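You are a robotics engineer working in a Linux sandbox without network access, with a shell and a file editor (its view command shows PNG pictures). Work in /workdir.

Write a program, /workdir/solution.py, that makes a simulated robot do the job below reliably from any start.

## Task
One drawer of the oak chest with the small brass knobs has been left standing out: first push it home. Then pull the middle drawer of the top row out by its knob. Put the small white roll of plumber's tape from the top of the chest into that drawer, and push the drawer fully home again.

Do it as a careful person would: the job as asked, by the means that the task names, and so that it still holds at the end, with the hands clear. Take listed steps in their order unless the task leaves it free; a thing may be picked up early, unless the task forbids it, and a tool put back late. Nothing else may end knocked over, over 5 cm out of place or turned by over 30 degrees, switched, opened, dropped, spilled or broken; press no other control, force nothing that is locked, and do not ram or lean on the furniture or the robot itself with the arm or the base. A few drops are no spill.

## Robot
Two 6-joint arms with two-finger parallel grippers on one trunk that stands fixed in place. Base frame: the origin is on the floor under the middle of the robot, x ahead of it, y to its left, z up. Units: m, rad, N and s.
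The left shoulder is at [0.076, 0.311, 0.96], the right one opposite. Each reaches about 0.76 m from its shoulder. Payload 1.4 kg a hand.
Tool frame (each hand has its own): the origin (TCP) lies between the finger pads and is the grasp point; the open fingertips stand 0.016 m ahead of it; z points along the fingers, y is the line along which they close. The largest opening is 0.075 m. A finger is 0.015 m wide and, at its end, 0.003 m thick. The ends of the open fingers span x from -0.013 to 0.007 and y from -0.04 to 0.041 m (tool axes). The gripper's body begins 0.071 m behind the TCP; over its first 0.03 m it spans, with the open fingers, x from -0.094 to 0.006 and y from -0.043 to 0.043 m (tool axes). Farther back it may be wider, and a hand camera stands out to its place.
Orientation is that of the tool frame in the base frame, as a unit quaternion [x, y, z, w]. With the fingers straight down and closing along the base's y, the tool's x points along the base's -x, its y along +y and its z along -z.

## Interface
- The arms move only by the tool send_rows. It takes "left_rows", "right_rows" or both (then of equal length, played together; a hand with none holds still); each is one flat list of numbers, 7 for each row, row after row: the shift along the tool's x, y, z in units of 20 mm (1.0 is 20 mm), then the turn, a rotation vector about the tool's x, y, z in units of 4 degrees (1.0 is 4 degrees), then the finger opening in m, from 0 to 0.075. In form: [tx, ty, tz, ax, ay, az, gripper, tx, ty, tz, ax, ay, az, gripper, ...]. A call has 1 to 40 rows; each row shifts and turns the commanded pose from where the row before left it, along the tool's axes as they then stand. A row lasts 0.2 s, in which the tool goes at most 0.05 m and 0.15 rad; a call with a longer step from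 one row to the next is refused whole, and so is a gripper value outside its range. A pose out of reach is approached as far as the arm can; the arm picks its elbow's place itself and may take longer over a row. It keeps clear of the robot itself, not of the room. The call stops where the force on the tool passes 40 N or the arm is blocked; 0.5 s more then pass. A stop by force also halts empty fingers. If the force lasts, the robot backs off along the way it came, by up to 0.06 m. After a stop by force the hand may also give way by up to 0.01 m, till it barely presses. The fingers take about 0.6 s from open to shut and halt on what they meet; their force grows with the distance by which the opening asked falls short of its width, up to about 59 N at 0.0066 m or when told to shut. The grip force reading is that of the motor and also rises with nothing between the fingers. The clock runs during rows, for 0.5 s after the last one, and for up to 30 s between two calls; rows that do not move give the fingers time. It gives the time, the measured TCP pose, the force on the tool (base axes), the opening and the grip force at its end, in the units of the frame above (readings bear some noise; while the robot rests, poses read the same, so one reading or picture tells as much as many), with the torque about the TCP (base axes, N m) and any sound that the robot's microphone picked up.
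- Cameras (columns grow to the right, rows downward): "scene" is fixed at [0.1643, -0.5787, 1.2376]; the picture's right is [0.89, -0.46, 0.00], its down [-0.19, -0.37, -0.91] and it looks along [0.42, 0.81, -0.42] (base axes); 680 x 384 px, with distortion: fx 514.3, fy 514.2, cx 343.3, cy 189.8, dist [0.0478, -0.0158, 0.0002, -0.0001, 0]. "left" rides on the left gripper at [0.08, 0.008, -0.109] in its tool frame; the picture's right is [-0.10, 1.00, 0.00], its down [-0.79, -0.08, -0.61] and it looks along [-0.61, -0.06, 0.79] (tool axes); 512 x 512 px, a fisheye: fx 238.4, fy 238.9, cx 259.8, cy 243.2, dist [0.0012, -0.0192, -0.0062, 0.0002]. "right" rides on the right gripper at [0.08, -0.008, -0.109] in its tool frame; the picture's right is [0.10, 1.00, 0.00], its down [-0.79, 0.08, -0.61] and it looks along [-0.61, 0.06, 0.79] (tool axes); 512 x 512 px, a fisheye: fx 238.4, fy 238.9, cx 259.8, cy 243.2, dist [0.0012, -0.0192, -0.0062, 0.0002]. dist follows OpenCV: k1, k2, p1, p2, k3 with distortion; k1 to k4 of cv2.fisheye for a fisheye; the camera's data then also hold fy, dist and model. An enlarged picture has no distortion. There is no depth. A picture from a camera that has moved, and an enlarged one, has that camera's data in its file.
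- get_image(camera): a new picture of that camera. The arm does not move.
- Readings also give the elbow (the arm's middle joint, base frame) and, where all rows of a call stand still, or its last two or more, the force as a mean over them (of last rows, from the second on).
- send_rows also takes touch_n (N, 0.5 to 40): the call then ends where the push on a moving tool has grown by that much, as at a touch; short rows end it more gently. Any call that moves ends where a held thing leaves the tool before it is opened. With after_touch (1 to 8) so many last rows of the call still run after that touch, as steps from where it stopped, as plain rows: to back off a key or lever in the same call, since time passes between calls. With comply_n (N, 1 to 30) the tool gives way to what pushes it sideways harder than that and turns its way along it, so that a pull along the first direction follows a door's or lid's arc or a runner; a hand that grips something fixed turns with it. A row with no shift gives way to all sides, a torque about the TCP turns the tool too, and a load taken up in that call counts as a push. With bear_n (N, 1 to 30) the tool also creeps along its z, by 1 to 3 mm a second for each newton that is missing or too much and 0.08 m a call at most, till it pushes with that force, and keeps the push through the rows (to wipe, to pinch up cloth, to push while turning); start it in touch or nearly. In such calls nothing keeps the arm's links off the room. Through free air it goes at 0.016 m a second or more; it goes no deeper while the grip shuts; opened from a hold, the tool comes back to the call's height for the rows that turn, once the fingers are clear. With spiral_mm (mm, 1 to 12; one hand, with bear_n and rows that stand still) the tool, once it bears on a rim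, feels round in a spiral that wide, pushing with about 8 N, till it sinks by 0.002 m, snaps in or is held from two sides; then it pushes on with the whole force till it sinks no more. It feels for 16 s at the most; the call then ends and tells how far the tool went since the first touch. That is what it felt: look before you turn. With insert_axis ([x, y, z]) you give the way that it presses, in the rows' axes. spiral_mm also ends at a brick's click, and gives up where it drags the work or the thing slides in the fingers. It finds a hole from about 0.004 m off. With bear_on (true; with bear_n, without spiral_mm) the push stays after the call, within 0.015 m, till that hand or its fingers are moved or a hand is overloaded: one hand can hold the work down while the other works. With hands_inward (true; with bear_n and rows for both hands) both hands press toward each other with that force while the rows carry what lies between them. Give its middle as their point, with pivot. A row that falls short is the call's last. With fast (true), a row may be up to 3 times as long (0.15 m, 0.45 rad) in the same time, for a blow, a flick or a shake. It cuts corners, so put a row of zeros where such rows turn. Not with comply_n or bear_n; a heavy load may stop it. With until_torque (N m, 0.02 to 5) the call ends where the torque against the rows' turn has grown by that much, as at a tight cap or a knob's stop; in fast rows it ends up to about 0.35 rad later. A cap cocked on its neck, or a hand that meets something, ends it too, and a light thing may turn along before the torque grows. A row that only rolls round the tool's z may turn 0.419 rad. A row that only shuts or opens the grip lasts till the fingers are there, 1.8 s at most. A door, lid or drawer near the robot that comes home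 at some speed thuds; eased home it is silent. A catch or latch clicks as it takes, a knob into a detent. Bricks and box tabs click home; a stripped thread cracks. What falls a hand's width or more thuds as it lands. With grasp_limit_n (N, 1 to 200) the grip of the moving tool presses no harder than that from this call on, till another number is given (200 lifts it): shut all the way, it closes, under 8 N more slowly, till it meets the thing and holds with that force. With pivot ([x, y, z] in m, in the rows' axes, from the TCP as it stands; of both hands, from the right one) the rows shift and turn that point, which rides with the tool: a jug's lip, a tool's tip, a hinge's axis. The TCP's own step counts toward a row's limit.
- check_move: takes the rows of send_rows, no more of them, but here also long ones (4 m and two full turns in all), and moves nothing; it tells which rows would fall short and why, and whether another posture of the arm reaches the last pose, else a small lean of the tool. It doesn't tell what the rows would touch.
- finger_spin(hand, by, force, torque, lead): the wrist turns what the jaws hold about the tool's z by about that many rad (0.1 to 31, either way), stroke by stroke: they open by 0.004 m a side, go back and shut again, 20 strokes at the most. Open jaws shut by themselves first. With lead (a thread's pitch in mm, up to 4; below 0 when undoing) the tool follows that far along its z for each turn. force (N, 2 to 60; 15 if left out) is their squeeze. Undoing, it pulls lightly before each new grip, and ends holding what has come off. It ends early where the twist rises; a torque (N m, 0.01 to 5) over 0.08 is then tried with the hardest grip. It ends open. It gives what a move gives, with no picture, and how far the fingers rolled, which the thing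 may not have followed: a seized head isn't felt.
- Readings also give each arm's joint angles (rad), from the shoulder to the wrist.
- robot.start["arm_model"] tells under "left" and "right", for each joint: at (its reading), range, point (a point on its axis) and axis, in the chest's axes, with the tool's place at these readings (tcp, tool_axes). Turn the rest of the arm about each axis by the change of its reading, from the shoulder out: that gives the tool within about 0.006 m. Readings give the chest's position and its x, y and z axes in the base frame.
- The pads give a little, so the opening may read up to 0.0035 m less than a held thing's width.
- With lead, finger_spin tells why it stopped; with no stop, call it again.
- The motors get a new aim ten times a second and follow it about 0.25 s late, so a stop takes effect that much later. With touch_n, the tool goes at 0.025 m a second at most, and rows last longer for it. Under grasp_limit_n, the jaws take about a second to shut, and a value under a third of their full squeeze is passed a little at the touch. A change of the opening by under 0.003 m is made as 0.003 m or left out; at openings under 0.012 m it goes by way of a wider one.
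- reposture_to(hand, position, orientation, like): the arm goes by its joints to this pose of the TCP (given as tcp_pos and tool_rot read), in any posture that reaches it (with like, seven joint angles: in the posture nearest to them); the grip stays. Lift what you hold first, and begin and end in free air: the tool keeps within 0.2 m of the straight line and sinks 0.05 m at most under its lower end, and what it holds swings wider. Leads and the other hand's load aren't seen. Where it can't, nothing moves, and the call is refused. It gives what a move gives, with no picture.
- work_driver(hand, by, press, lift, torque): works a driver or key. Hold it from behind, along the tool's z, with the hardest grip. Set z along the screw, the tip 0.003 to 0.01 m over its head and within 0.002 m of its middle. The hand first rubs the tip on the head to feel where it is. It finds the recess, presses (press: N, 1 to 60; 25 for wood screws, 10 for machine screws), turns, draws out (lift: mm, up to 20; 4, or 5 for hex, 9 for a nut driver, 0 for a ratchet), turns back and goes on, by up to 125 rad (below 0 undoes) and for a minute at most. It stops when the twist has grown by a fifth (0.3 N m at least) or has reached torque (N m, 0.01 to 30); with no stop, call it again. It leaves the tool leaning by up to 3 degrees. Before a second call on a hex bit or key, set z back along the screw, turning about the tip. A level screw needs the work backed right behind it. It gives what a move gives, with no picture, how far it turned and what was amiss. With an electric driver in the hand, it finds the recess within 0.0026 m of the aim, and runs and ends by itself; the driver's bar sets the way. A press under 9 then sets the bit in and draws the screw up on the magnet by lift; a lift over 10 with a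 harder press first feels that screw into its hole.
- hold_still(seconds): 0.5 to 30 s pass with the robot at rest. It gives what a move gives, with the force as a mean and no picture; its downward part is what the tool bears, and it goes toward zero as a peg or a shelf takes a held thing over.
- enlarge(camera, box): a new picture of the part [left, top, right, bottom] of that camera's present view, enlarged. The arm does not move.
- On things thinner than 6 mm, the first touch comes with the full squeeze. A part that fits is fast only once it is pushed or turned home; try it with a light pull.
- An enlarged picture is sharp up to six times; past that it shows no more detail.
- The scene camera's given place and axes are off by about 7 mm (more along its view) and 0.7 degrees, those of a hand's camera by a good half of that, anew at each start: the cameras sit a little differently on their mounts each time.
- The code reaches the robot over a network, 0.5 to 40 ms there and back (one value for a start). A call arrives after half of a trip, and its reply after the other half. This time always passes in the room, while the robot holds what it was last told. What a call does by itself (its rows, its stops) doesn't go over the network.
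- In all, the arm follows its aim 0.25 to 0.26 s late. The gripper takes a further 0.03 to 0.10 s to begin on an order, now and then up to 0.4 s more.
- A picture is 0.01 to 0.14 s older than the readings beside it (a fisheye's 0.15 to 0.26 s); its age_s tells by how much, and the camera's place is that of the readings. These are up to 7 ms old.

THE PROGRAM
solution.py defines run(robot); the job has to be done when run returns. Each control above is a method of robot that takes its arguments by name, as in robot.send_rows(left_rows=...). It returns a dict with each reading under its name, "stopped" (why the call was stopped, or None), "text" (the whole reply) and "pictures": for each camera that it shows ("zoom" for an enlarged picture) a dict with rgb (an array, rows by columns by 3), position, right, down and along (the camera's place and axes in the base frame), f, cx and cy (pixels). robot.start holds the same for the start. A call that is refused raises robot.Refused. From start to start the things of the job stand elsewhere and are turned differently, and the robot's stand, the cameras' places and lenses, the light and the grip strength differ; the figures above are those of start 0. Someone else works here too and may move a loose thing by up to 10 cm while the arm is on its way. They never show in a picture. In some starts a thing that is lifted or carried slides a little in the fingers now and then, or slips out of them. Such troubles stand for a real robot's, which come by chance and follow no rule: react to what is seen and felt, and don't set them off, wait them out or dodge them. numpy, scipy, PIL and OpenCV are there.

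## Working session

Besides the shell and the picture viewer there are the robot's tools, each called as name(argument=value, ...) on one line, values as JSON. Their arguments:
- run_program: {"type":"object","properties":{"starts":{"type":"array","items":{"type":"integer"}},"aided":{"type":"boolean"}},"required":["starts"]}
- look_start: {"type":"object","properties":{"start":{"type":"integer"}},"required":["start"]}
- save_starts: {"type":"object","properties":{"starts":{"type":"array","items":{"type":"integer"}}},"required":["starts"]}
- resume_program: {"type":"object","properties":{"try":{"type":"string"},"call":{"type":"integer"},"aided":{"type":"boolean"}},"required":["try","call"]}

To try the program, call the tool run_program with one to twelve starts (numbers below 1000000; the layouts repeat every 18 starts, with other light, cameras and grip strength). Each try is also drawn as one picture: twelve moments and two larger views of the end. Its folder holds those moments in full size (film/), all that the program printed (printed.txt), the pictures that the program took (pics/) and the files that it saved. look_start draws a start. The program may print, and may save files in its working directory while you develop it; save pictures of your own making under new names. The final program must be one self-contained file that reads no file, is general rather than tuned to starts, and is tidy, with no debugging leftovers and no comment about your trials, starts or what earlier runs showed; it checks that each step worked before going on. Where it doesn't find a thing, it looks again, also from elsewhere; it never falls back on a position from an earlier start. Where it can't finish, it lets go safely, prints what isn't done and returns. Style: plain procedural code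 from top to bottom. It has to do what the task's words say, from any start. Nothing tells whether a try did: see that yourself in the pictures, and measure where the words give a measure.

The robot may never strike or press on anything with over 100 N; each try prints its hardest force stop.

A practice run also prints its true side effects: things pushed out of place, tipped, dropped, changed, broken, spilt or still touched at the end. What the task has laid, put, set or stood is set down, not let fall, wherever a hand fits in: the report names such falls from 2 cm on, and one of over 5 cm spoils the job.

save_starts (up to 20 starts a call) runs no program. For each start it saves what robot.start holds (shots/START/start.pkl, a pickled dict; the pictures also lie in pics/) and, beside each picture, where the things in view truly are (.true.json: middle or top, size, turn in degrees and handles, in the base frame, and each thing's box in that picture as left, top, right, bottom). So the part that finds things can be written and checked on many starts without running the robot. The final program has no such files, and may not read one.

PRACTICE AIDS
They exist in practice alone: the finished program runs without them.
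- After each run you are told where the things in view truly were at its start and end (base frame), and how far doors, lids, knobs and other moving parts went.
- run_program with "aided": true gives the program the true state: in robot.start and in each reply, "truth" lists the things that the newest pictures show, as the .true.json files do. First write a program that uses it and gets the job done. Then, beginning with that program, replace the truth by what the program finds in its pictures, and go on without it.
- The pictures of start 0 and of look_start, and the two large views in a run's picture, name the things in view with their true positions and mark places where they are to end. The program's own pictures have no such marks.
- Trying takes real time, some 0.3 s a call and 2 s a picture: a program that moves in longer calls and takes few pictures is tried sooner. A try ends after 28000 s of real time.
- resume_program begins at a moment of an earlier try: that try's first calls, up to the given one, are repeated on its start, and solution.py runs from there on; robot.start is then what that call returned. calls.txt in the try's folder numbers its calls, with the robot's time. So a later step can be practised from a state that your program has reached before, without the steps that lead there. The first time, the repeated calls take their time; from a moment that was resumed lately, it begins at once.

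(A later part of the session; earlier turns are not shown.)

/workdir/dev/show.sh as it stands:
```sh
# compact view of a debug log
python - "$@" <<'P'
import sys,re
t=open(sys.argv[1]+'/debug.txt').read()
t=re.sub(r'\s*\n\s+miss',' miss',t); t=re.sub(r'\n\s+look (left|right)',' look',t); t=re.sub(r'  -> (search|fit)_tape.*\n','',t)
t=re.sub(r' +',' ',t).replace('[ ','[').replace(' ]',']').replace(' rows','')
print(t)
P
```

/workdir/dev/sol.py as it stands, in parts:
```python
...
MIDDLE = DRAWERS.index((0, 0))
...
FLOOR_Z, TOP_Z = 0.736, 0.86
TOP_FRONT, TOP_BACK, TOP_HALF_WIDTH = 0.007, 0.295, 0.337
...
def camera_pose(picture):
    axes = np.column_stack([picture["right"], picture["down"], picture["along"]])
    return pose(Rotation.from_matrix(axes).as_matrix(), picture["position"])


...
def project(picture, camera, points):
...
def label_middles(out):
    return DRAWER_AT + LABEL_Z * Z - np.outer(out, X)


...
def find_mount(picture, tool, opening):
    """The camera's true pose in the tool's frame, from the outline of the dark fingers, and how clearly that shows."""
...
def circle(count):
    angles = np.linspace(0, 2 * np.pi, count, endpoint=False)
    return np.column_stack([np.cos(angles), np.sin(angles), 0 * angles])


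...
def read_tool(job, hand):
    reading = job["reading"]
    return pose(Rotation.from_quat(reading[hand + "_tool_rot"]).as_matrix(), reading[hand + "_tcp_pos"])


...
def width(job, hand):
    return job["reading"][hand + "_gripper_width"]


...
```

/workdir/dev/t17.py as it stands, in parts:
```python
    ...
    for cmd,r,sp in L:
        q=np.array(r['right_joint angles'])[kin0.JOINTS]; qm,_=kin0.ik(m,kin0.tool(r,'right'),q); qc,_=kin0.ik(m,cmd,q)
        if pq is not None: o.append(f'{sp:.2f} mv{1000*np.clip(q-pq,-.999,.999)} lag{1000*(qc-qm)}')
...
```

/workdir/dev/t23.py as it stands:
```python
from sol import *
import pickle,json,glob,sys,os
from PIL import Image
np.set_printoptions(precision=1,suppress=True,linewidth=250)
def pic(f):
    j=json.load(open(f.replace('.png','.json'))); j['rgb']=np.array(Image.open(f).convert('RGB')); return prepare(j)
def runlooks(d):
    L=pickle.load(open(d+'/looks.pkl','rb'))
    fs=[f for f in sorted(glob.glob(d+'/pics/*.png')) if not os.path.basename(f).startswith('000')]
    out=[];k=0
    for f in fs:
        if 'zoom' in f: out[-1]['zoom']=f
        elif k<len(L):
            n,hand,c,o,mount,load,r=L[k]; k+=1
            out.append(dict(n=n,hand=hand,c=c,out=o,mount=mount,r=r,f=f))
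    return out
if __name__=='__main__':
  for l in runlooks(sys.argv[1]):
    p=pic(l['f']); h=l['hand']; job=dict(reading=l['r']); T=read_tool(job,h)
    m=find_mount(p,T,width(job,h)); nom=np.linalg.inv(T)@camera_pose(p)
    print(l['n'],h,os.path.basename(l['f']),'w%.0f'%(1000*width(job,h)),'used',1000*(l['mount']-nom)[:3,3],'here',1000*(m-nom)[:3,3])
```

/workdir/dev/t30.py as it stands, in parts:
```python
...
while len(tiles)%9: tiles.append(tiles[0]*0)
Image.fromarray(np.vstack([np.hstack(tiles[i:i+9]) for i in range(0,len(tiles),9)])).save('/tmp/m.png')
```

```bash
cd /workdir; sh dev/show.sh runs/016_start39 | cut -c1-170 | sed -n '/put_tape_away/,/push_home/p'; cd dev; python - <<'E'
from t23 import *
L=runlooks('../runs/016_start39')
ims=[]
for l in L:
    if l['hand']=='right':
        p=pic(l['f']); job=dict(reading=l['r']); T=read_tool(job,'right'); nom=np.linalg.inv(T)@camera_pose(p)
        m,s=find_mount(p,T,width(job,'right'))
        print(l['n'],1000*(l['mount']-nom)[:3,3],1000*(m-nom)[:3,3],s,l['r']['right_joint angles'])
        im=p['rgb'].copy()
        for u in project(p,l['c'],label_middles(l['out'])): cv2.circle(im,tuple(int(x) for x in u),3,(0,255,0),1)
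        cv2.putText(im,str(l['n']),(5,20),0,0.7,(0,255,0),2); ims.append(im)
ims=[np.array(Image.open('../runs/016_start39/pics/000_right.png').convert('RGB'))]+ims
while len(ims)%3: ims.append(ims[0]*0)
Image.fromarray(np.vstack([np.hstack(ims[i:i+3]) for i in range(0,len(ims),3)])).save('/tmp/m.png')
E
```

```text
== put_tape_away 
 #37 get_image look labels 18 used [0.2 -0. 0.1 -0. -0. 0.]
== travel left <[3. -5.7 1007.4] h-0 t35 r0>
 #38 65.0 l 15 <[0. -9.2 1011.] h0 t36 r-1> w74.5 F[-7.3 2.2 -3.] miss [-2.9 -3.5 3.6 -0.7 -0.9 0.1] slack 0.27
 #39 66.2 l 1 <[3. -5.2 1007.1] h0 t35 r-0> w74.5 F[-7.2 2.7 -3.3] miss [0. 0.6 -0.3 -0.1 0.2 0.3] slack 0.24
 #40 get_image look labels 4 used [-0.6 0.6 -1.1 0.2 0.2 0.]
 #41 enlarge 
 -> look_closely [179.6 -72.1 859.3]
 -> find_tape [179.6 -72.1 860.]
 -> plan_release <[-70.7 -24.9 768.8] h90 t35 r0> 0.7382
 -> plan_release <[-77.6 -5. 766.1] h80 t41 r10> 0.5911
 -> plan_grasp right <[176.8 -75.4 877.9] h50 t38 r0>
== take_tape right <[176.8 -75.4 877.9] h50 t38 r0> [179.6 -72.1 860.]
== travel left <[-416.5 53.4 1031.2] h73 t16 r1>
 #42 71.2 l 14 <[-412.2 53.1 1031.] h73 t16 r1> w74.5 F[-1.4 -1. -2.2] miss [4.3 -0.3 -0.2 -0. -0.5 0.3] slack 0.26
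== travel right <[-139.5 -97.9 971.6] h70 t30 r-0>
 #43 76.1 r 20 <[-137.1 -99.7 972.3] h70 t30 r-0> w75.0 F[-5.4 -9.1 -4.2] miss [2.4 -1.8 0.7 0.1 -0.1 -0.2] slack 0.13
 #44 get_image look labels 0 UNUSED [0. 0. 0. 0. 0. 0.]
== travel right <[-186.6 -142.8 998.2] h60 t35 r-0>
 #45 78.0 r 3 <[-186.2 -144.7 999.3] h60 t35 r-1> w75.0 F[2.1 7. 3.3] miss [0.4 -1.9 1.1 -0.7 -0.3 0.3] slack 0.21
 #46 get_image look labels 7 used [31.5 -6.2 -7.6 -6.1 -2.2 0.2]
== travel right <[131.8 -129. 937.9] h50 t38 r0>
 #47 81.2 r 10 <[124.2 -136.1 933.1] h50 t38 r2> w75.0 F[-4.8 -1.5 -0.8] miss [-7.5 -7.1 -4.8 1.1 1.6 0.] slack 0.50
 #48 82.6 r 2 <[132.8 -126.9 938.8] h50 t39 r1> w75.0 F[-5. -2.1 -1.1] miss [1. 2.1 0.8 0.9 0. -0.] slack 0.46
 #49 get_image look labels 0 UNUSED [0. 0. 0. 0. 0. 0.]
 #50 enlarge 
 -> look_closely [191.2 -83.8 867.6]
 #51 85.2 r 7 <[182.3 -96. 915.7] h50 t37 r0> w75.0 F[-7. -1.9 -2.] miss [0.4 -1.2 0.2 -0.4 0.5 0.1] slack 0.31
 #52 get_image look labels 0 UNUSED [0. 0. 0. 0. 0. 0.]
 #53 enlarge 
 -> take_tape False
 #54 get_image look labels 0 UNUSED [0. 0. 0. 0. 0. 0.]
 #55 enlarge 
 -> look_closely [149.8 -44.2 866.6]
 -> find_tape [149.8 -44.2 860.]
 -> plan_release <[-70.7 -4.5 767.] h90 t35 r0> 0.8080
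 -> plan_release <[-70.7 -23.7 763.5] h90 t35 r0> 0.8779
 -> plan_grasp right <[147.6 -47.9 877.9] h60 t38 r-0>
== take_tape right <[147.6 -47.9 877.9] h60 t38 r-0> [149.8 -44.2 860.]
== travel right <[112.6 -108.6 937.9] h60 t38 r-0>
 #56 88.3 r 3 <[112.7 -110.8 934.2] h60 t37 r-0> w75.0 F[5.1 2.6 1.3] miss [0.1 -2.3 -3.7 -0.5 0.1 -0.1] slack 0.43
 #57 get_image look labels 0 UNUSED [0. 0. 0. 0. 0. 0.]
 #58 enlarge 
 -> look_closely [136.9 -45.4 869.4]
 #59 90.7 r 6 <[135. -58.9 917.6] h60 t38 r0> w75.0 F[-6.4 -5.1 -1.4] miss [5.2 -1.1 0.3 -0.1 0.3 0.2] slack 0.23
 #60 91.8 r 1 <[128.2 -56.4 918.5] h60 t38 r-0> w75.0 F[1. -0.5 -0.8] miss [-1.5 1.4 1.2 0. -0.1 0.4] slack 0.23
 #61 get_image look labels 0 UNUSED [0. 0. 0. 0. 0. 0.]
 #62 enlarge 
 -> look_closely [148.2 -38.2 869.3]
 #63 94.0 r 5 <[144.3 -42.2 907.5] h60 t38 r-0> w75.0 F[-7.9 -4.7 -2.] miss [-1.7 -0.3 0.3 -0. -0. 0.2] slack 0.15
 #64 95.7 r 4 <[146. -42.1 886.5] h60 t38 r0> w75.0 F[4. 4.4 5.2] miss [-0. -0.2 -0.7 -0.1 0.1 -0.2] slack 0.18
 #65 98.2 r 3 <[146.6 -42.1 886.4] h60 t38 r-0> w50.9 F[0.4 0.2 1.7] 
 #66 100.0 r 4 <[147.8 -41.3 917.5] h60 t38 r0> w50.9 F[-2.7 -3.8 -1.] miss [1.8 0.7 -4.8 -0.1 0.4 0.2] slack 0.10
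 #67 101.1 r 1 <[146.5 -42.3 924.6] h60 t38 r0> w50.9 F[-1.9 -2.4 -1.9] miss [0.4 -0.4 2.4 -0.1 0.1 -0.2] slack 0.08
 -> take_tape True
== set_into_drawer right
 -> plan_release <[-70.1 -23.7 762.6] h90 t35 r0> 0.8456
== travel right <[-70.1 -23.7 921.6] h90 t35 r0> 0.0800
 #68 105.1 r 14 <[-73.1 -28.6 921.9] h90 t35 r1> w50.9 F[-4.7 -6.4 -1.9] miss [-3. -5. 0.2 -0.1 1.1 -0.1] slack 0.14
 #69 106.2 r 1 <[-67.9 -21.8 921.2] h90 t35 r0> w50.9 F[-3.6 -4.1 -1.5] miss [2.2 1.9 -0.4 0.3 0.1 -0.2] slack 0.10
 #70 108.0 r 4 <[-72.8 -24.5 879.2] h90 t35 r-0> w50.9 F[5.9 6.9 0.4] miss [-2.7 -0.8 -4.7 -0.5 -0.1 0.] slack 0.20
 #71 109.1 r 1 <[-70.6 -24.1 881.9] h90 t35 r0> w50.9 F[-1.3 0.1 -2.7] miss [-0.5 -0.5 -2. -0.2 0.2 0.2] slack 0.20
 #72 110.9 r 4 <[-73.5 -23.9 850.5] h90 t35 r0> w50.4 F[-0.9 0.8 1.2] miss [-3.4 -0.3 4.4 0.4 0. 0.2] slack 0.26
 #73 112.0 r 1 <[-70.2 -24.7 844.8] h90 t35 r-0> w50.4 F[-3.6 -3.1 -0.2] miss [-0.1 -1. -1.3 -0.2 -0.1 0.1] slack 0.26
 #74 113.8 r 4 <[-70.7 -24.6 809.8] h90 t35 r0> w50.4 F[-2.3 0.6 1.5] miss [-0.6 -0.9 1.4 -0.3 0.3 0.] slack 0.29
 #75 115.5 r 4 <[-70.7 -23.1 770.6] h90 t35 r-0> w50.4 F[1.5 2.7 -0.1] miss [-0.6 0.6 -0. 0.3 -0.2 0.4] slack 0.31
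 #76 117.0 r 3 <[-70.9 -22.3 760.4] h91 t35 r-0> w50.4 F[-1.2 -0.5 2.1] miss [-0.1 0.8 -0.2 0.2 0. 0.2] slack 0.31
 #77 118.6 r 3 <[-71.2 -17.2 759.2] h91 t37 r-0> w50.4 F[-0.6 0.1 3.6] miss [-0.4 5.9 8.9 1.6 0. 0.1] slack 0.32
== let_go right 0.0600
 #78 120.3 r 3 <[-72. -16.8 759.1] h91 t37 r-0> w60.2 F[-0.1 0. 4.] 
 #79 121.9 r 3 <[-71.3 -20.9 779.] h91 t36 r-0> w60.4 F[-0.3 -0.8 -2.3] miss [0.7 -4.1 -12.3 -1.4 -0.1 0.] slack 0.31
 #80 123.6 r 4 <[-71.2 -17.6 822.8] h90 t37 r-0> w60.4 F[0.6 -0.3 -2.5] miss [0.8 -0.7 -0.6 -0.5 -0.1 -0.1] slack 0.28
 #81 125.2 r 3 <[-71.9 -15.9 858.] h91 t37 r-0> w60.4 F[0.2 -0.5 -1.8] miss [0.1 1. 2.3 -0.1 -0.1 0.1] slack 0.24
 #82 126.7 r 3 <[-70.7 -14.8 893.7] h91 t38 r-0> w60.4 F[0.4 -0.8 -2.4] miss [1.3 2.1 5.8 0.6 0.1 0.1] slack 0.20
 #83 128.2 r 3 <[-73.3 -14.9 928.4] h91 t38 r-0> w60.4 F[-5.3 -6.7 -0.7] miss [-1.3 1.9 8.4 1. 0. 0.3] slack 0.12
 -> set_into_drawer True
 #84 get_image look labels 0 UNUSED [0. 0. 0. 0. 0. 0.]
 #85 enlarge 
 -> look_closely [-62.1 6.3 746.8]
 -> find_tape [-62.1 6.3 736.]
== push_home 1
44 [ 7.5  3.6 -4.8] [ 7.5  3.6 -4.8] 0.79692966 [0.991, 0.845, 0.0, 0.688, 1.154, 1.843, 0.497]
46 [ 7.4  3.2 -4.6] [ 6.6  3.  -1.8] 0.7325207 [1.15, 0.689, 0.0, 0.857, 1.192, 2.032, 0.789]
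49 [ 7.2  3.  -3.3] [ 7.2  3.  -3.3] 0.9063648 [0.524, 0.553, 0.0, 1.36, 0.504, 1.824, 0.372]
52 [ 7.1  3.3 -3.4] [ 7.2  3.3 -3.6] 0.86347735 [0.443, 0.791, 0.0, 1.056, 0.581, 1.775, 0.305]
54 [ 7.1  3.3 -3.4] [ 7.2  3.3 -3.6] 0.8683281 [0.443, 0.791, 0.0, 1.056, 0.581, 1.775, 0.305]
57 [ 7.   3.3 -3.4] [ 6.9  3.  -3.6] 0.88603276 [0.55, 0.599, 0.0, 1.306, 0.513, 1.74, 0.248]
61 [ 7.2  3.5 -3.1] [ 7.2  3.3 -3.3] 0.89174575 [0.546, 0.869, 0.0, 0.909, 0.627, 1.731, 0.237]
84 [ 6.9  3.  -3.3] [ 6.6  2.7 -3.3] 0.65299284 [0.869, 0.97, 0.0, 0.689, 0.73, 1.607, 0.072]
```

View /tmp/m.png

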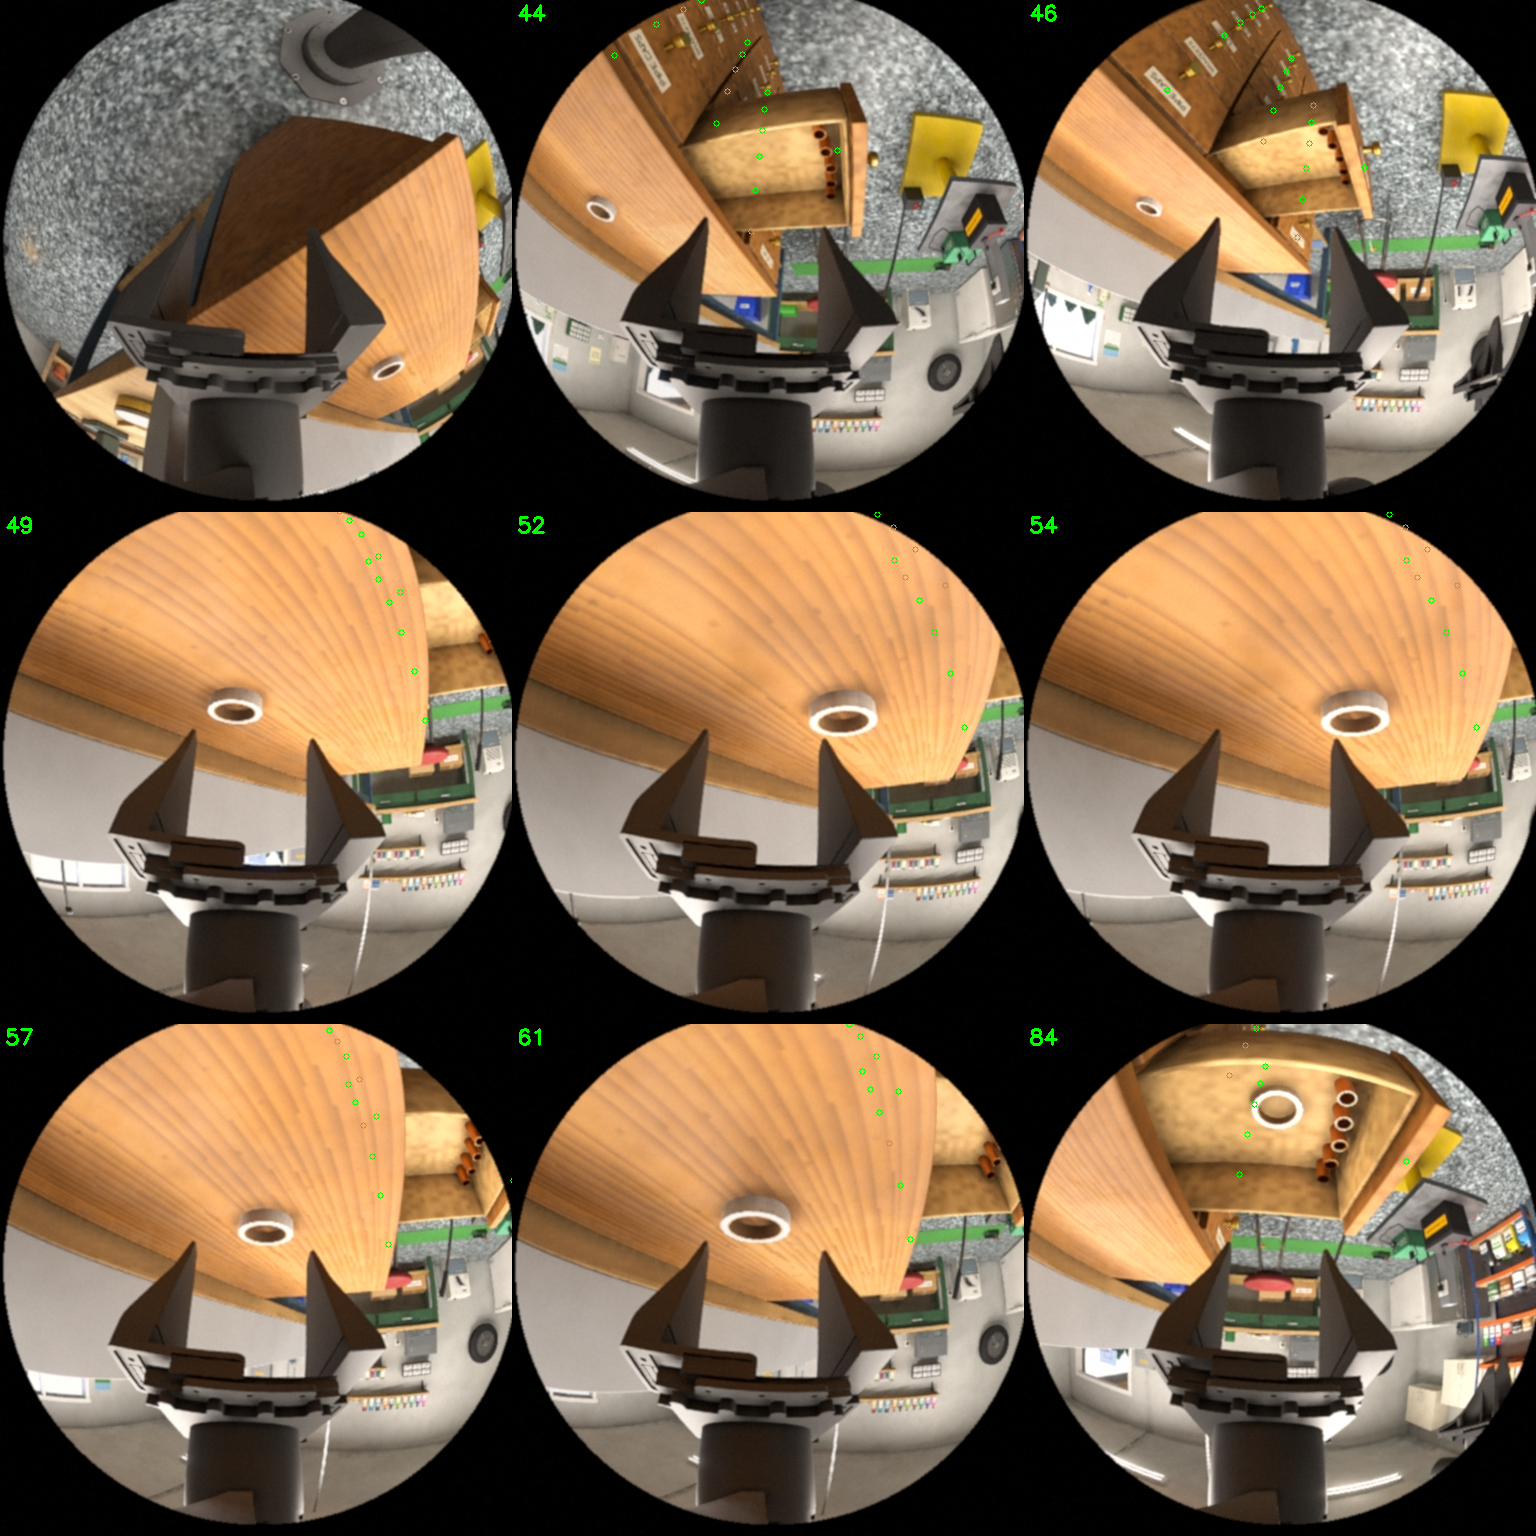

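```bash
cd /workdir/dev; cat > ov.py <<'E'
from t23 import *
def draw(im,p,c,out,col=(0,255,0),s=1):
    o=out[MIDDLE]
    def seg(a,b):
        u=project(p,c,np.linspace(a,b,30))*s+(s-1)/2; cv2.polylines(im,[np.round(u*8).astype(np.int32)],False,col,1,cv2.LINE_AA,3)
    def rect(x0,x1,y0,y1,z):
        q=[[x0,y0,z],[x1,y0,z],[x1,y1,z],[x0,y1,z]]
        for i in range(4): seg(q[i],q[(i+1)%4])
    rect(TOP_FRONT,TOP_BACK,-TOP_HALF_WIDTH,TOP_HALF_WIDTH,TOP_Z)
    if o>0.03:
        rect(-o,0.016-o,-0.105,0.105,0.832)
        for y in (-0.1,-0.094,0.094,0.1): seg([0.016-o,y,0.818],[0.014,y,0.818])
        for y in (-0.094,0.094): seg([0.02-o,y,FLOOR_Z],[0.014,y,FLOOR_Z])
if __name__=='__main__':
    ims=[]
    for l in runlooks(sys.argv[1]):
        if str(l['n']) in sys.argv[2:]:
            p=pic(l['f']); im=cv2.resize(p['rgb'],None,fx=1.5,fy=1.5,interpolation=cv2.INTER_CUBIC); draw(im,p,l['c'],l['out'],s=1.5); cv2.putText(im,str(l['n']),(5,20),0,0.7,(0,255,0),2); ims.append(im[:480])
    while len(ims)%2: ims.append(ims[0]*0)
    Image.fromarray(np.vstack([np.hstack(ims[i:i+2]) for i in range(0,len(ims),2)])).save('/tmp/m.png')
E
python ov.py ../runs/016_start39 40 46 49 57 61 84
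```

```text
(no output)
```

View /tmp/m.png

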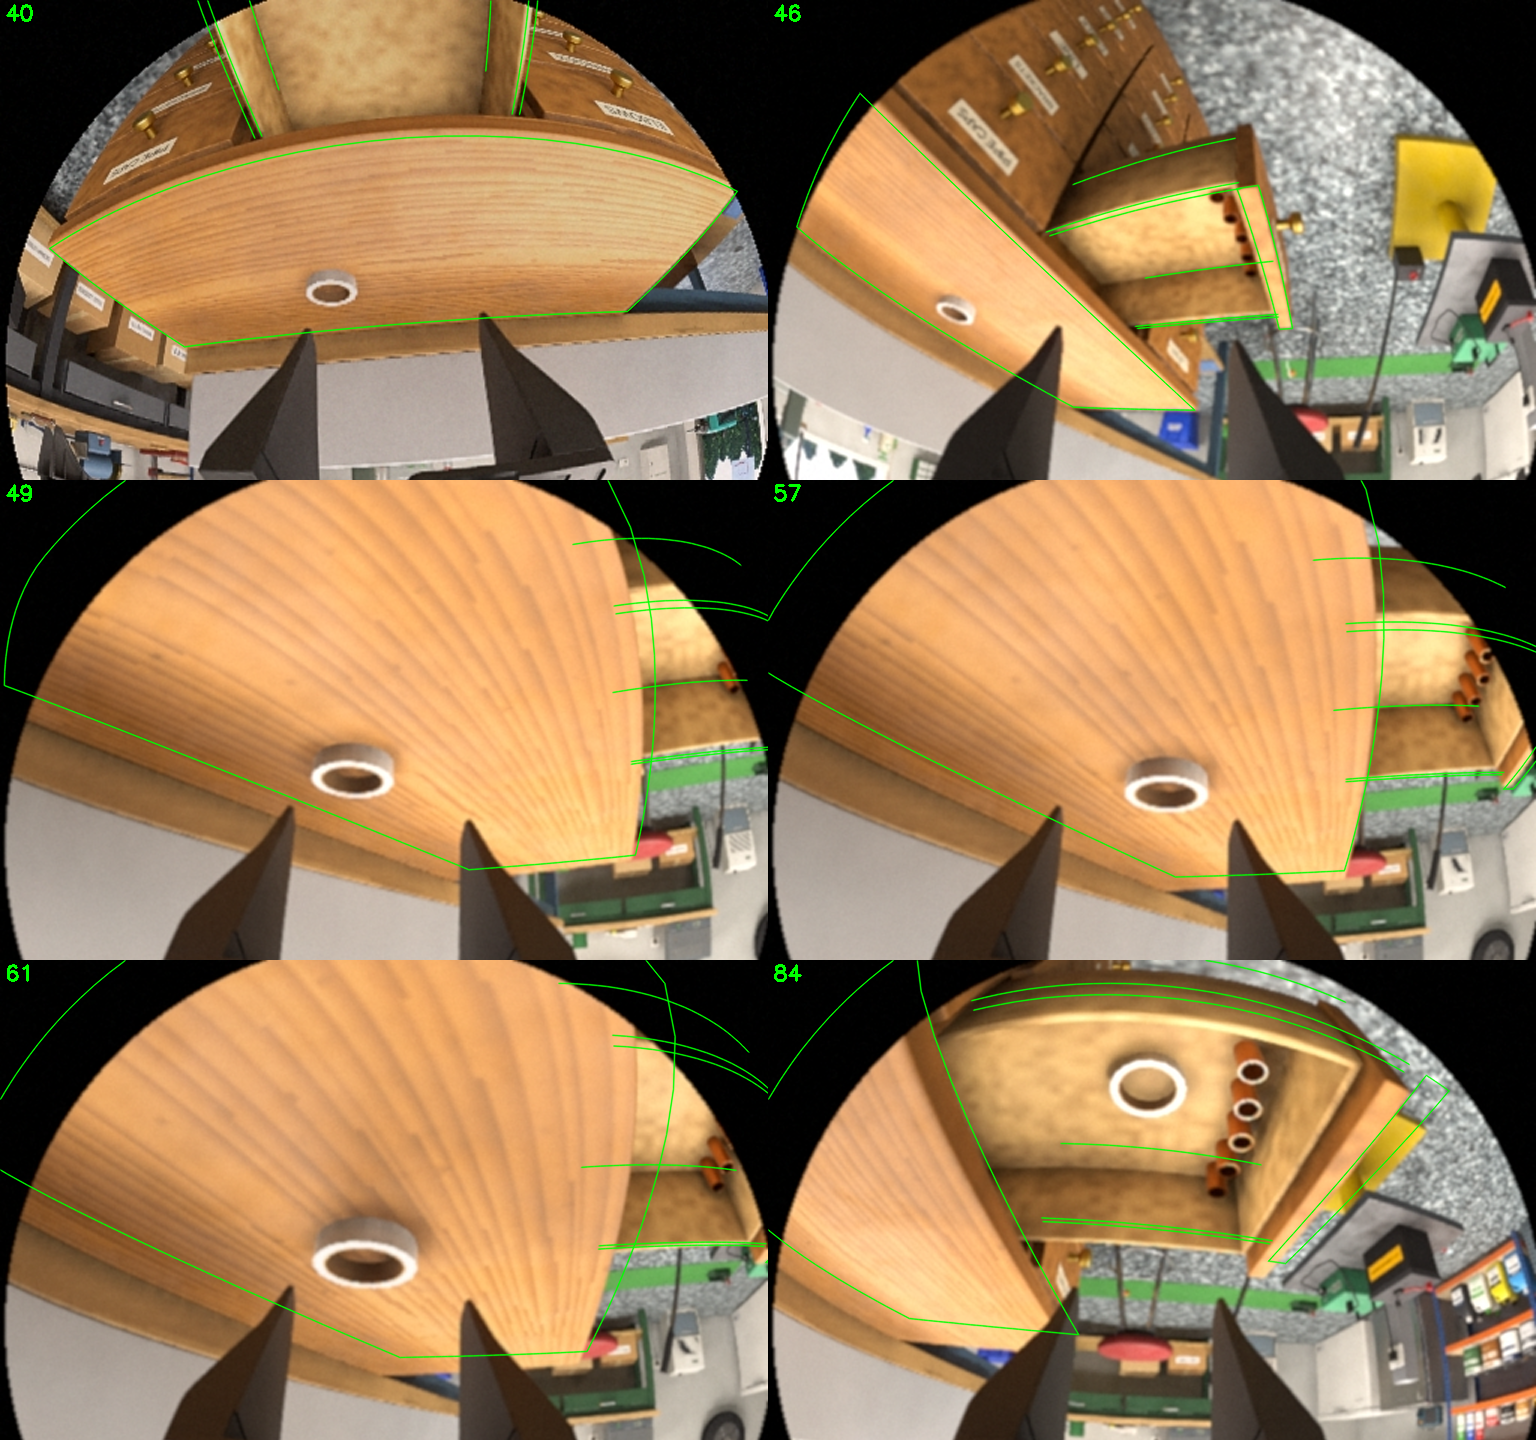

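```bash
cd /workdir/dev; ls -lt | head -80; head -2 t1[0-9].py t2[0-7].py | cut -c1-200
```

```text
total 18748
-rw-r--r-- 1 agent agent    1104 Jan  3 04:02 ov.py
-rw-r--r-- 1 agent agent     218 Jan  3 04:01 brief.sh
-rw-r--r-- 1 agent agent   61260 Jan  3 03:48 sol.py
-rw-r--r-- 1 agent agent    3633 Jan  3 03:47 debug.py
-rw-r--r-- 1 agent agent    5362 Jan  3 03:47 e1.py
-rw-r--r-- 1 agent agent     786 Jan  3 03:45 t30.py
-rw-r--r-- 1 agent agent   25960 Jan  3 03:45 t29.out
-rw-r--r-- 1 agent agent  104696 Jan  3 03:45 t29.pkl
-rw-r--r-- 1 agent agent     889 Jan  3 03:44 t29.py
-rw-r--r-- 1 agent agent     676 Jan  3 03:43 t28.py
-rw-r--r-- 1 agent agent    1123 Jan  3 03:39 t27.py
-rw-r--r-- 1 agent agent    1853 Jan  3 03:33 t26.py
-rw-r--r-- 1 agent agent     816 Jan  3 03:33 zooms.py
-rw-r--r-- 1 agent agent    1272 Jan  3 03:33 t25.py
-rw-r--r-- 1 agent agent     743 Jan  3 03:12 t24.py
-rw-r--r-- 1 agent agent     998 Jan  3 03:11 t23.py
-rw-r--r-- 1 agent agent     556 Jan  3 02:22 t22.py
-rw-r--r-- 1 agent agent    1226 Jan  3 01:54 t21.py
-rw-r--r-- 1 agent agent     617 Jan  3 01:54 t20.py
-rw-r--r-- 1 agent agent     321 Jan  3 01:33 ed.py
-rw-r--r-- 1 agent agent     882 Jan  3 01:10 t19.py
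-rw-r--r-- 1 agent agent    1759 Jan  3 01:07 probe2.py
-rw-r--r-- 1 agent agent     559 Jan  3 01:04 t18.py
-rw-r--r-- 1 agent agent     322 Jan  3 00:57 show.sh
-rw-r--r-- 1 agent agent     643 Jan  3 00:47 mk.py
-rw-r--r-- 1 agent agent     628 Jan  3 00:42 t17.py
-rw-r--r-- 1 agent agent    1192 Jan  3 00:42 probe.py
-rw-r--r-- 1 agent agent      72 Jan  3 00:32 dbg.sh
-rw-r--r-- 1 agent agent    1336 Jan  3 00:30 t16.py
-rw-r--r-- 1 agent agent     751 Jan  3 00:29 t15.py
-rw-r--r-- 1 agent agent    1376 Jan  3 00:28 t14.py
-rw-r--r-- 1 agent agent    1232 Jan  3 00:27 t13.py
-rw-r--r-- 1 agent agent   41399 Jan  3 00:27 err.pkl
-rw-r--r-- 1 agent agent    1158 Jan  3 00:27 t12.py
-rw-r--r-- 1 agent agent   11767 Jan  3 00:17 startcams.pkl
-rw-r--r-- 1 agent agent    1624 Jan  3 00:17 t11.py
-rw-r--r-- 1 agent agent 4252321 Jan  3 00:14 a.png
-rw-r--r-- 1 agent agent    1868 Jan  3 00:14 t10.py
-rw-r--r-- 1 agent agent    1426 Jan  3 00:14 t9.py
-rw-r--r-- 1 agent agent     679 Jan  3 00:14 t8.py
-rw-r--r-- 1 agent agent    1847 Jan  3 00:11 t7.py
-rw-r--r-- 1 agent agent    1580 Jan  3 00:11 t6.py
-rw-r--r-- 1 agent agent    1758 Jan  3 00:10 t5.py
-rw-r--r-- 1 agent agent     971 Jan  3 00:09 t4.py
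-rw-r--r-- 1 agent agent    1541 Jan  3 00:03 t3.py
-rw-r--r-- 1 agent agent    3986 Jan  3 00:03 cams.pkl
-rw-r--r-- 1 agent agent    1345 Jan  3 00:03 t2.py
-rw-r--r-- 1 agent agent     796 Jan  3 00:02 t1.py
-rw-r--r-- 1 agent agent      45 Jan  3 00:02 build.sh
-rw-r--r-- 1 agent agent    2062 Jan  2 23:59 kin0.py
-rw-r--r-- 1 agent agent    1691 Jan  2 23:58 det1.py
-rw-r--r-- 1 agent agent    2062 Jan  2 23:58 lib0.py
-rw-r--r-- 1 agent agent 1293039 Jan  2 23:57 b.png
-rw-r--r-- 1 agent agent 5240249 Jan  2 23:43 h.png
-rw-r--r-- 1 agent agent 2710418 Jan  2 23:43 sc2.png
-rw-r--r-- 1 agent agent 2557808 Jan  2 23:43 sc1.png
-rw-r--r-- 1 agent agent 2685918 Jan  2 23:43 sc0.png
==> t10.py <==
from sol import *
import pickle, kin0

==> t11.py <==
from sol import *
import pickle, kin0, time, os

==> t12.py <==
from sol import *
import pickle, kin0

==> t13.py <==
from sol import *
import pickle, kin0

==> t14.py <==
from sol import *
import pickle, kin0,time

==> t15.py <==
from mk import *
np.set_printoptions(precision=0,suppress=True,linewidth=250)

==> t16.py <==
from mk import *
import time,sys

==> t17.py <==
from sol import *
import pickle,kin0,sys

==> t18.py <==
from sol import *
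import pickle

==> t19.py <==
from mk import *
import sys

==> t20.py <==
from mk import *
np.set_printoptions(precision=3,suppress=True,linewidth=250)

==> t21.py <==
from sol import *
import pickle,glob,json,sys,re

==> t22.py <==
from mk import *
import sys

==> t23.py <==
from sol import *
import pickle,json,glob,sys,os

==> t24.py <==
from t23 import *
import re

==> t25.py <==
from t23 import *
def draw(z,c,place,col,im):

==> t26.py <==
from zooms import *
def fit5(picture,camera,place,dims=False):

==> t27.py <==
from t23 import *
import sol
```

```bash
cd /workdir/dev; cat t12.py t13.py probe2.py; cat kin0.py
```

```text
from sol import *
import pickle, kin0
from lib0 import load
from t1 import chest_true
np.set_printoptions(precision=1,suppress=True,linewidth=200)
D={}
for s in (5,9,14):
    L=pickle.load(open(f'../runs/008_start{s}/log.pkl','rb')); d,t=load(s); C=chest_true(t); out=np.zeros(18); out[0]=0.12
    for h in HANDS:
        l=[(r,prepare(p)) for hh,r,p in L if hh==h]
        M=find_mount(l[0][1],kin0.tool(l[0][0],h),0.075); cam,_=find_chest(l[0][1]); E=np.linalg.inv(kin0.tool(l[0][0],h))@C@cam@np.linalg.inv(M)
        D[s,h]=[]
        for r,p in l:
            T=kin0.tool(r,h); ex=np.linalg.inv(C)@T@E@M; sp=np.array([.01]*3+[.03]*3)
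            cam=fit_spots(rays(p,white_spots(p)),ex,out,ex,sp,(0.07,0.05,0.03,0.02))
            cam,_=fit_labels(p,cam,out,ex,sp*3); sup=label_support(p,cam,out); W=C@cam@np.linalg.inv(M); e=np.linalg.inv(T)@W
            if (sup>0.7).sum()>=5: D[s,h].append((np.array(r[h+'_joint angles'])[kin0.JOINTS],T,W))
            if s==5: print(s,h,(sup>0.7).sum(),1000*e[:3,3],np.degrees(turn_vector(e[:3,:3])),1000*(W-T)[:3,3],r[h+'_joint angles'])
pickle.dump(D,open('err.pkl','wb')); print({k:len(v) for k,v in D.items()})
from sol import *
import pickle, kin0
from lib0 import load
np.set_printoptions(precision=1,suppress=True,linewidth=200)
D=pickle.load(open('err.pkl','rb'))
for (s,h),l in D.items():
    m=kin0.arm_model(load(s)[0],h); B=[];y=[]
    for q,T,W in l:
        F,P,A=kin0.fk(m,q); J=np.vstack([np.cross(A,F[:3,3]-P).T,0.15*A.T]); R=T[:3,:3]
        com=[(P[1]+P[2])/2,(P[2]+P[3])/2,carry(F,[-0.04,0,-0.13])]; ms=[1.2,1.0,1.4]
        tq=[sum(mm*np.cross(c-P[j],-9.8*Z)@A[j] for c,mm in list(zip(com,ms))[min(j-1,2):]) for j in (1,2,3,4)]
        B.append(dict(tool=np.block([[R,0*R],[0*R,0.15*R]]),tp=np.vstack([R,0*R]),base=np.vstack([np.eye(3),0*R]),joint=J,sag=J[:,1:5]*tq))
        y.append(np.r_[W[:3,3]-T[:3,3],0.15*turn_vector(W[:3,:3]@R.T)])
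    y=np.concatenate(y)
    for keys in (['tool'],['tool','base'],['joint'],['joint','tp'],['joint','tool'],['joint','tool','base'],['joint','tool','sag'],['joint','tp','sag','base']):
        Am=np.vstack([np.hstack([b[k] for k in keys]) for b in B]); x=np.linalg.lstsq(Am,y,rcond=1e-4)[0]; e=(y-Am@x).reshape(-1,6)
        print(s,h,'+'.join(keys).ljust(20),1000*e[:,:3].std(0),np.degrees(e[:,3:].std(0)/0.15),1000*x if keys in (['joint','tool'],['joint','tp','sag','base']) else '')

def run(robot):
    import re
    job=dict(reading=robot.start)
    def row(a,b):
        s=np.linalg.inv(a)@b; return [*s[:3,3]/0.02,*np.degrees(turn_vector(s[:3,:3]))/4,0.03]
    for h,y,he,ti,le,z in [('right',-0.1,0,60,0,0.768),('right',-0.1,20,55,0,0.768),('right',-0.1,0,45,0,0.768),('right',-0.1,0,70,0,0.785),('left',-0.1,0,60,0,0.768),('left',-0.1,-20,45,0,0.768),('left',-0.1,-20,50,-30,0.768),('left',-0.1,-20,50,-45,0.768),
                         ('left',-0.1,-160,0,0,0.768),('left',-0.1,-170,0,0,0.768),('left',-0.1,-170,5,0,0.768),('left',-0.1,-170,0,-15,0.768),('left',-0.1,-170,0,-30,0.768),('left',-0.1,-170,10,15,0.768),('left',-0.1,-90,30,0,0.768),('right',-0.1,90,30,0,0.768),('right',-0.1,45,40,0,0.805),('left',-0.1,-45,30,0,0.805),('left',-0.1,0,20,0,0.805)]:
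        T0=read_tool(job,h); T=pose(attitudes([he],ti,lean=le)[0],[0.37,y,z]); P=[T0,*line(T0,shifted(T,0.2*Z),1,0.9),T]; n0=len(P)
        if h=='left': 
            pass
        P+=[shifted(T,-0.004*k*X) for k in range(1,41-n0+1)]
        rows=[float(v) for a,b in zip(P[:-1],P[1:]) for v in row(a,b)]
        if h=='left' and job['reading']['right_tcp_pos'][1]>-0.3:
            job['reading']=robot.send_rows(right_rows=[0,-1.8,0,0,0,0,0.075]*10)
        t=robot.check_move(**{h+'_rows':rows})['text']
        m=re.search(r'rows? (\d+)',t); o=''
        if m:
            t_=P[int(m.group(1))]; b=hand_balls(h,0.03); Q=carry(t_,b[:,:3]); g=box_gaps(Q,STAND)-b[:,3]; i=g.argmin(); sl,pl,ax=arm_posture(h,t_[None]); A=arm_balls(pl,ax)[0]; ga=box_gaps(A,STAND)-0.036
            o=f'x {t_[0,3]:.3f} hand {1000*g[i]:.0f} {b[i].round(3)} at {Q[i].round(3)} arm {1000*ga.min():.0f} #{ga.argmin()} slack {sl[0]:.2f}'
        print(h,he,ti,le,o,'|',t[:200].replace('\n',' '))
import numpy as np, pickle
from scipy.spatial.transform import Rotation as Rot
JOINTS=[0,1,3,4,5,6]
def rotm(v):
    import cv2
    return cv2.Rodrigues(np.asarray(v,float))[0]
def rotv(m): return Rot.from_matrix(m).as_rotvec()
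def pose(R,p):
    T=np.eye(4);T[:3,:3]=R;T[:3,3]=p;return T
def arm_model(start,hand):
    m=start['arm_model'][hand]; o=np.array(start['chest position']); A=np.array(start['chest axes']).T
    ax=np.array(m['axis'])[JOINTS]@A.T
    return dict(at=np.array(m['at'])[JOINTS],range=np.array(m['range'])[JOINTS],point=np.array(m['point'])[JOINTS]@A.T+o,axis=ax/np.linalg.norm(ax,axis=1)[:,None],
      tool=pose(A@Rot.from_matrix(np.array(m['tool_axes']).T).as_matrix(),A@np.array(m['tcp'])+o))
def fk(m,q):
    R=np.eye(3);t=np.zeros(3);P=[];A=[]
    for p,a,d in zip(m['point'],m['axis'],q-m['at']):
        P.append(R@p+t);A.append(R@a)
        r=rotm(a*d); t=t+R@(p-r@p); R=R@r
    return pose(R,t)@m['tool'],np.array(P),np.array(A)
def ik(m,T,q=None):
    if q is None:
        d=T[:3,3]-m['point'][0]; s=m['axis'][0,2]
        q=np.array([s*np.arctan2(d[1],d[0]),0.6,1.4,0.5,1.57,0.])
    for _ in range(60):
        F,P,A=fk(m,q)
        e=np.r_[T[:3,3]-F[:3,3],0.3*rotv(T[:3,:3]@F[:3,:3].T)]
        if np.linalg.norm(e)<2e-4: break
        J=np.vstack([np.cross(A,F[:3,3]-P).T,0.3*A.T])
        dq=np.linalg.solve(J.T@J+1e-4*np.eye(6),J.T@e)
        q=np.clip(q+dq*min(1,0.4/np.abs(dq).max()),m['range'][:,0],m['range'][:,1])
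    return q,np.linalg.norm(e)
DOWN=np.diag([-1.,1,-1])
def att(head,tilt,roll=0):
    h,t,r=np.radians([head,tilt,roll])
    return rotm([0,0,h])@rotm([0,-t,0])@DOWN@rotm([0,0,r])
def tool(r,h): return pose(Rot.from_quat(r[h+'_tool_rot']).as_matrix(),r[h+'_tcp_pos'])
def rows(A,B,grip,step=0.03,turn=0.1):
    dp=B[:3,3]-A[:3,3]; dr=rotv(A[:3,:3].T@B[:3,:3])
    n=int(max(1,np.ceil(max(np.linalg.norm(dp)/step,np.linalg.norm(dr)/turn))))
    out=[]
    for i in range(n):
        R=A[:3,:3]@rotm(dr*i/n)
        out+=[*(R.T@dp/n/0.02),*(np.degrees(dr)/n/4),grip]
    return [float(x) for x in out]
```

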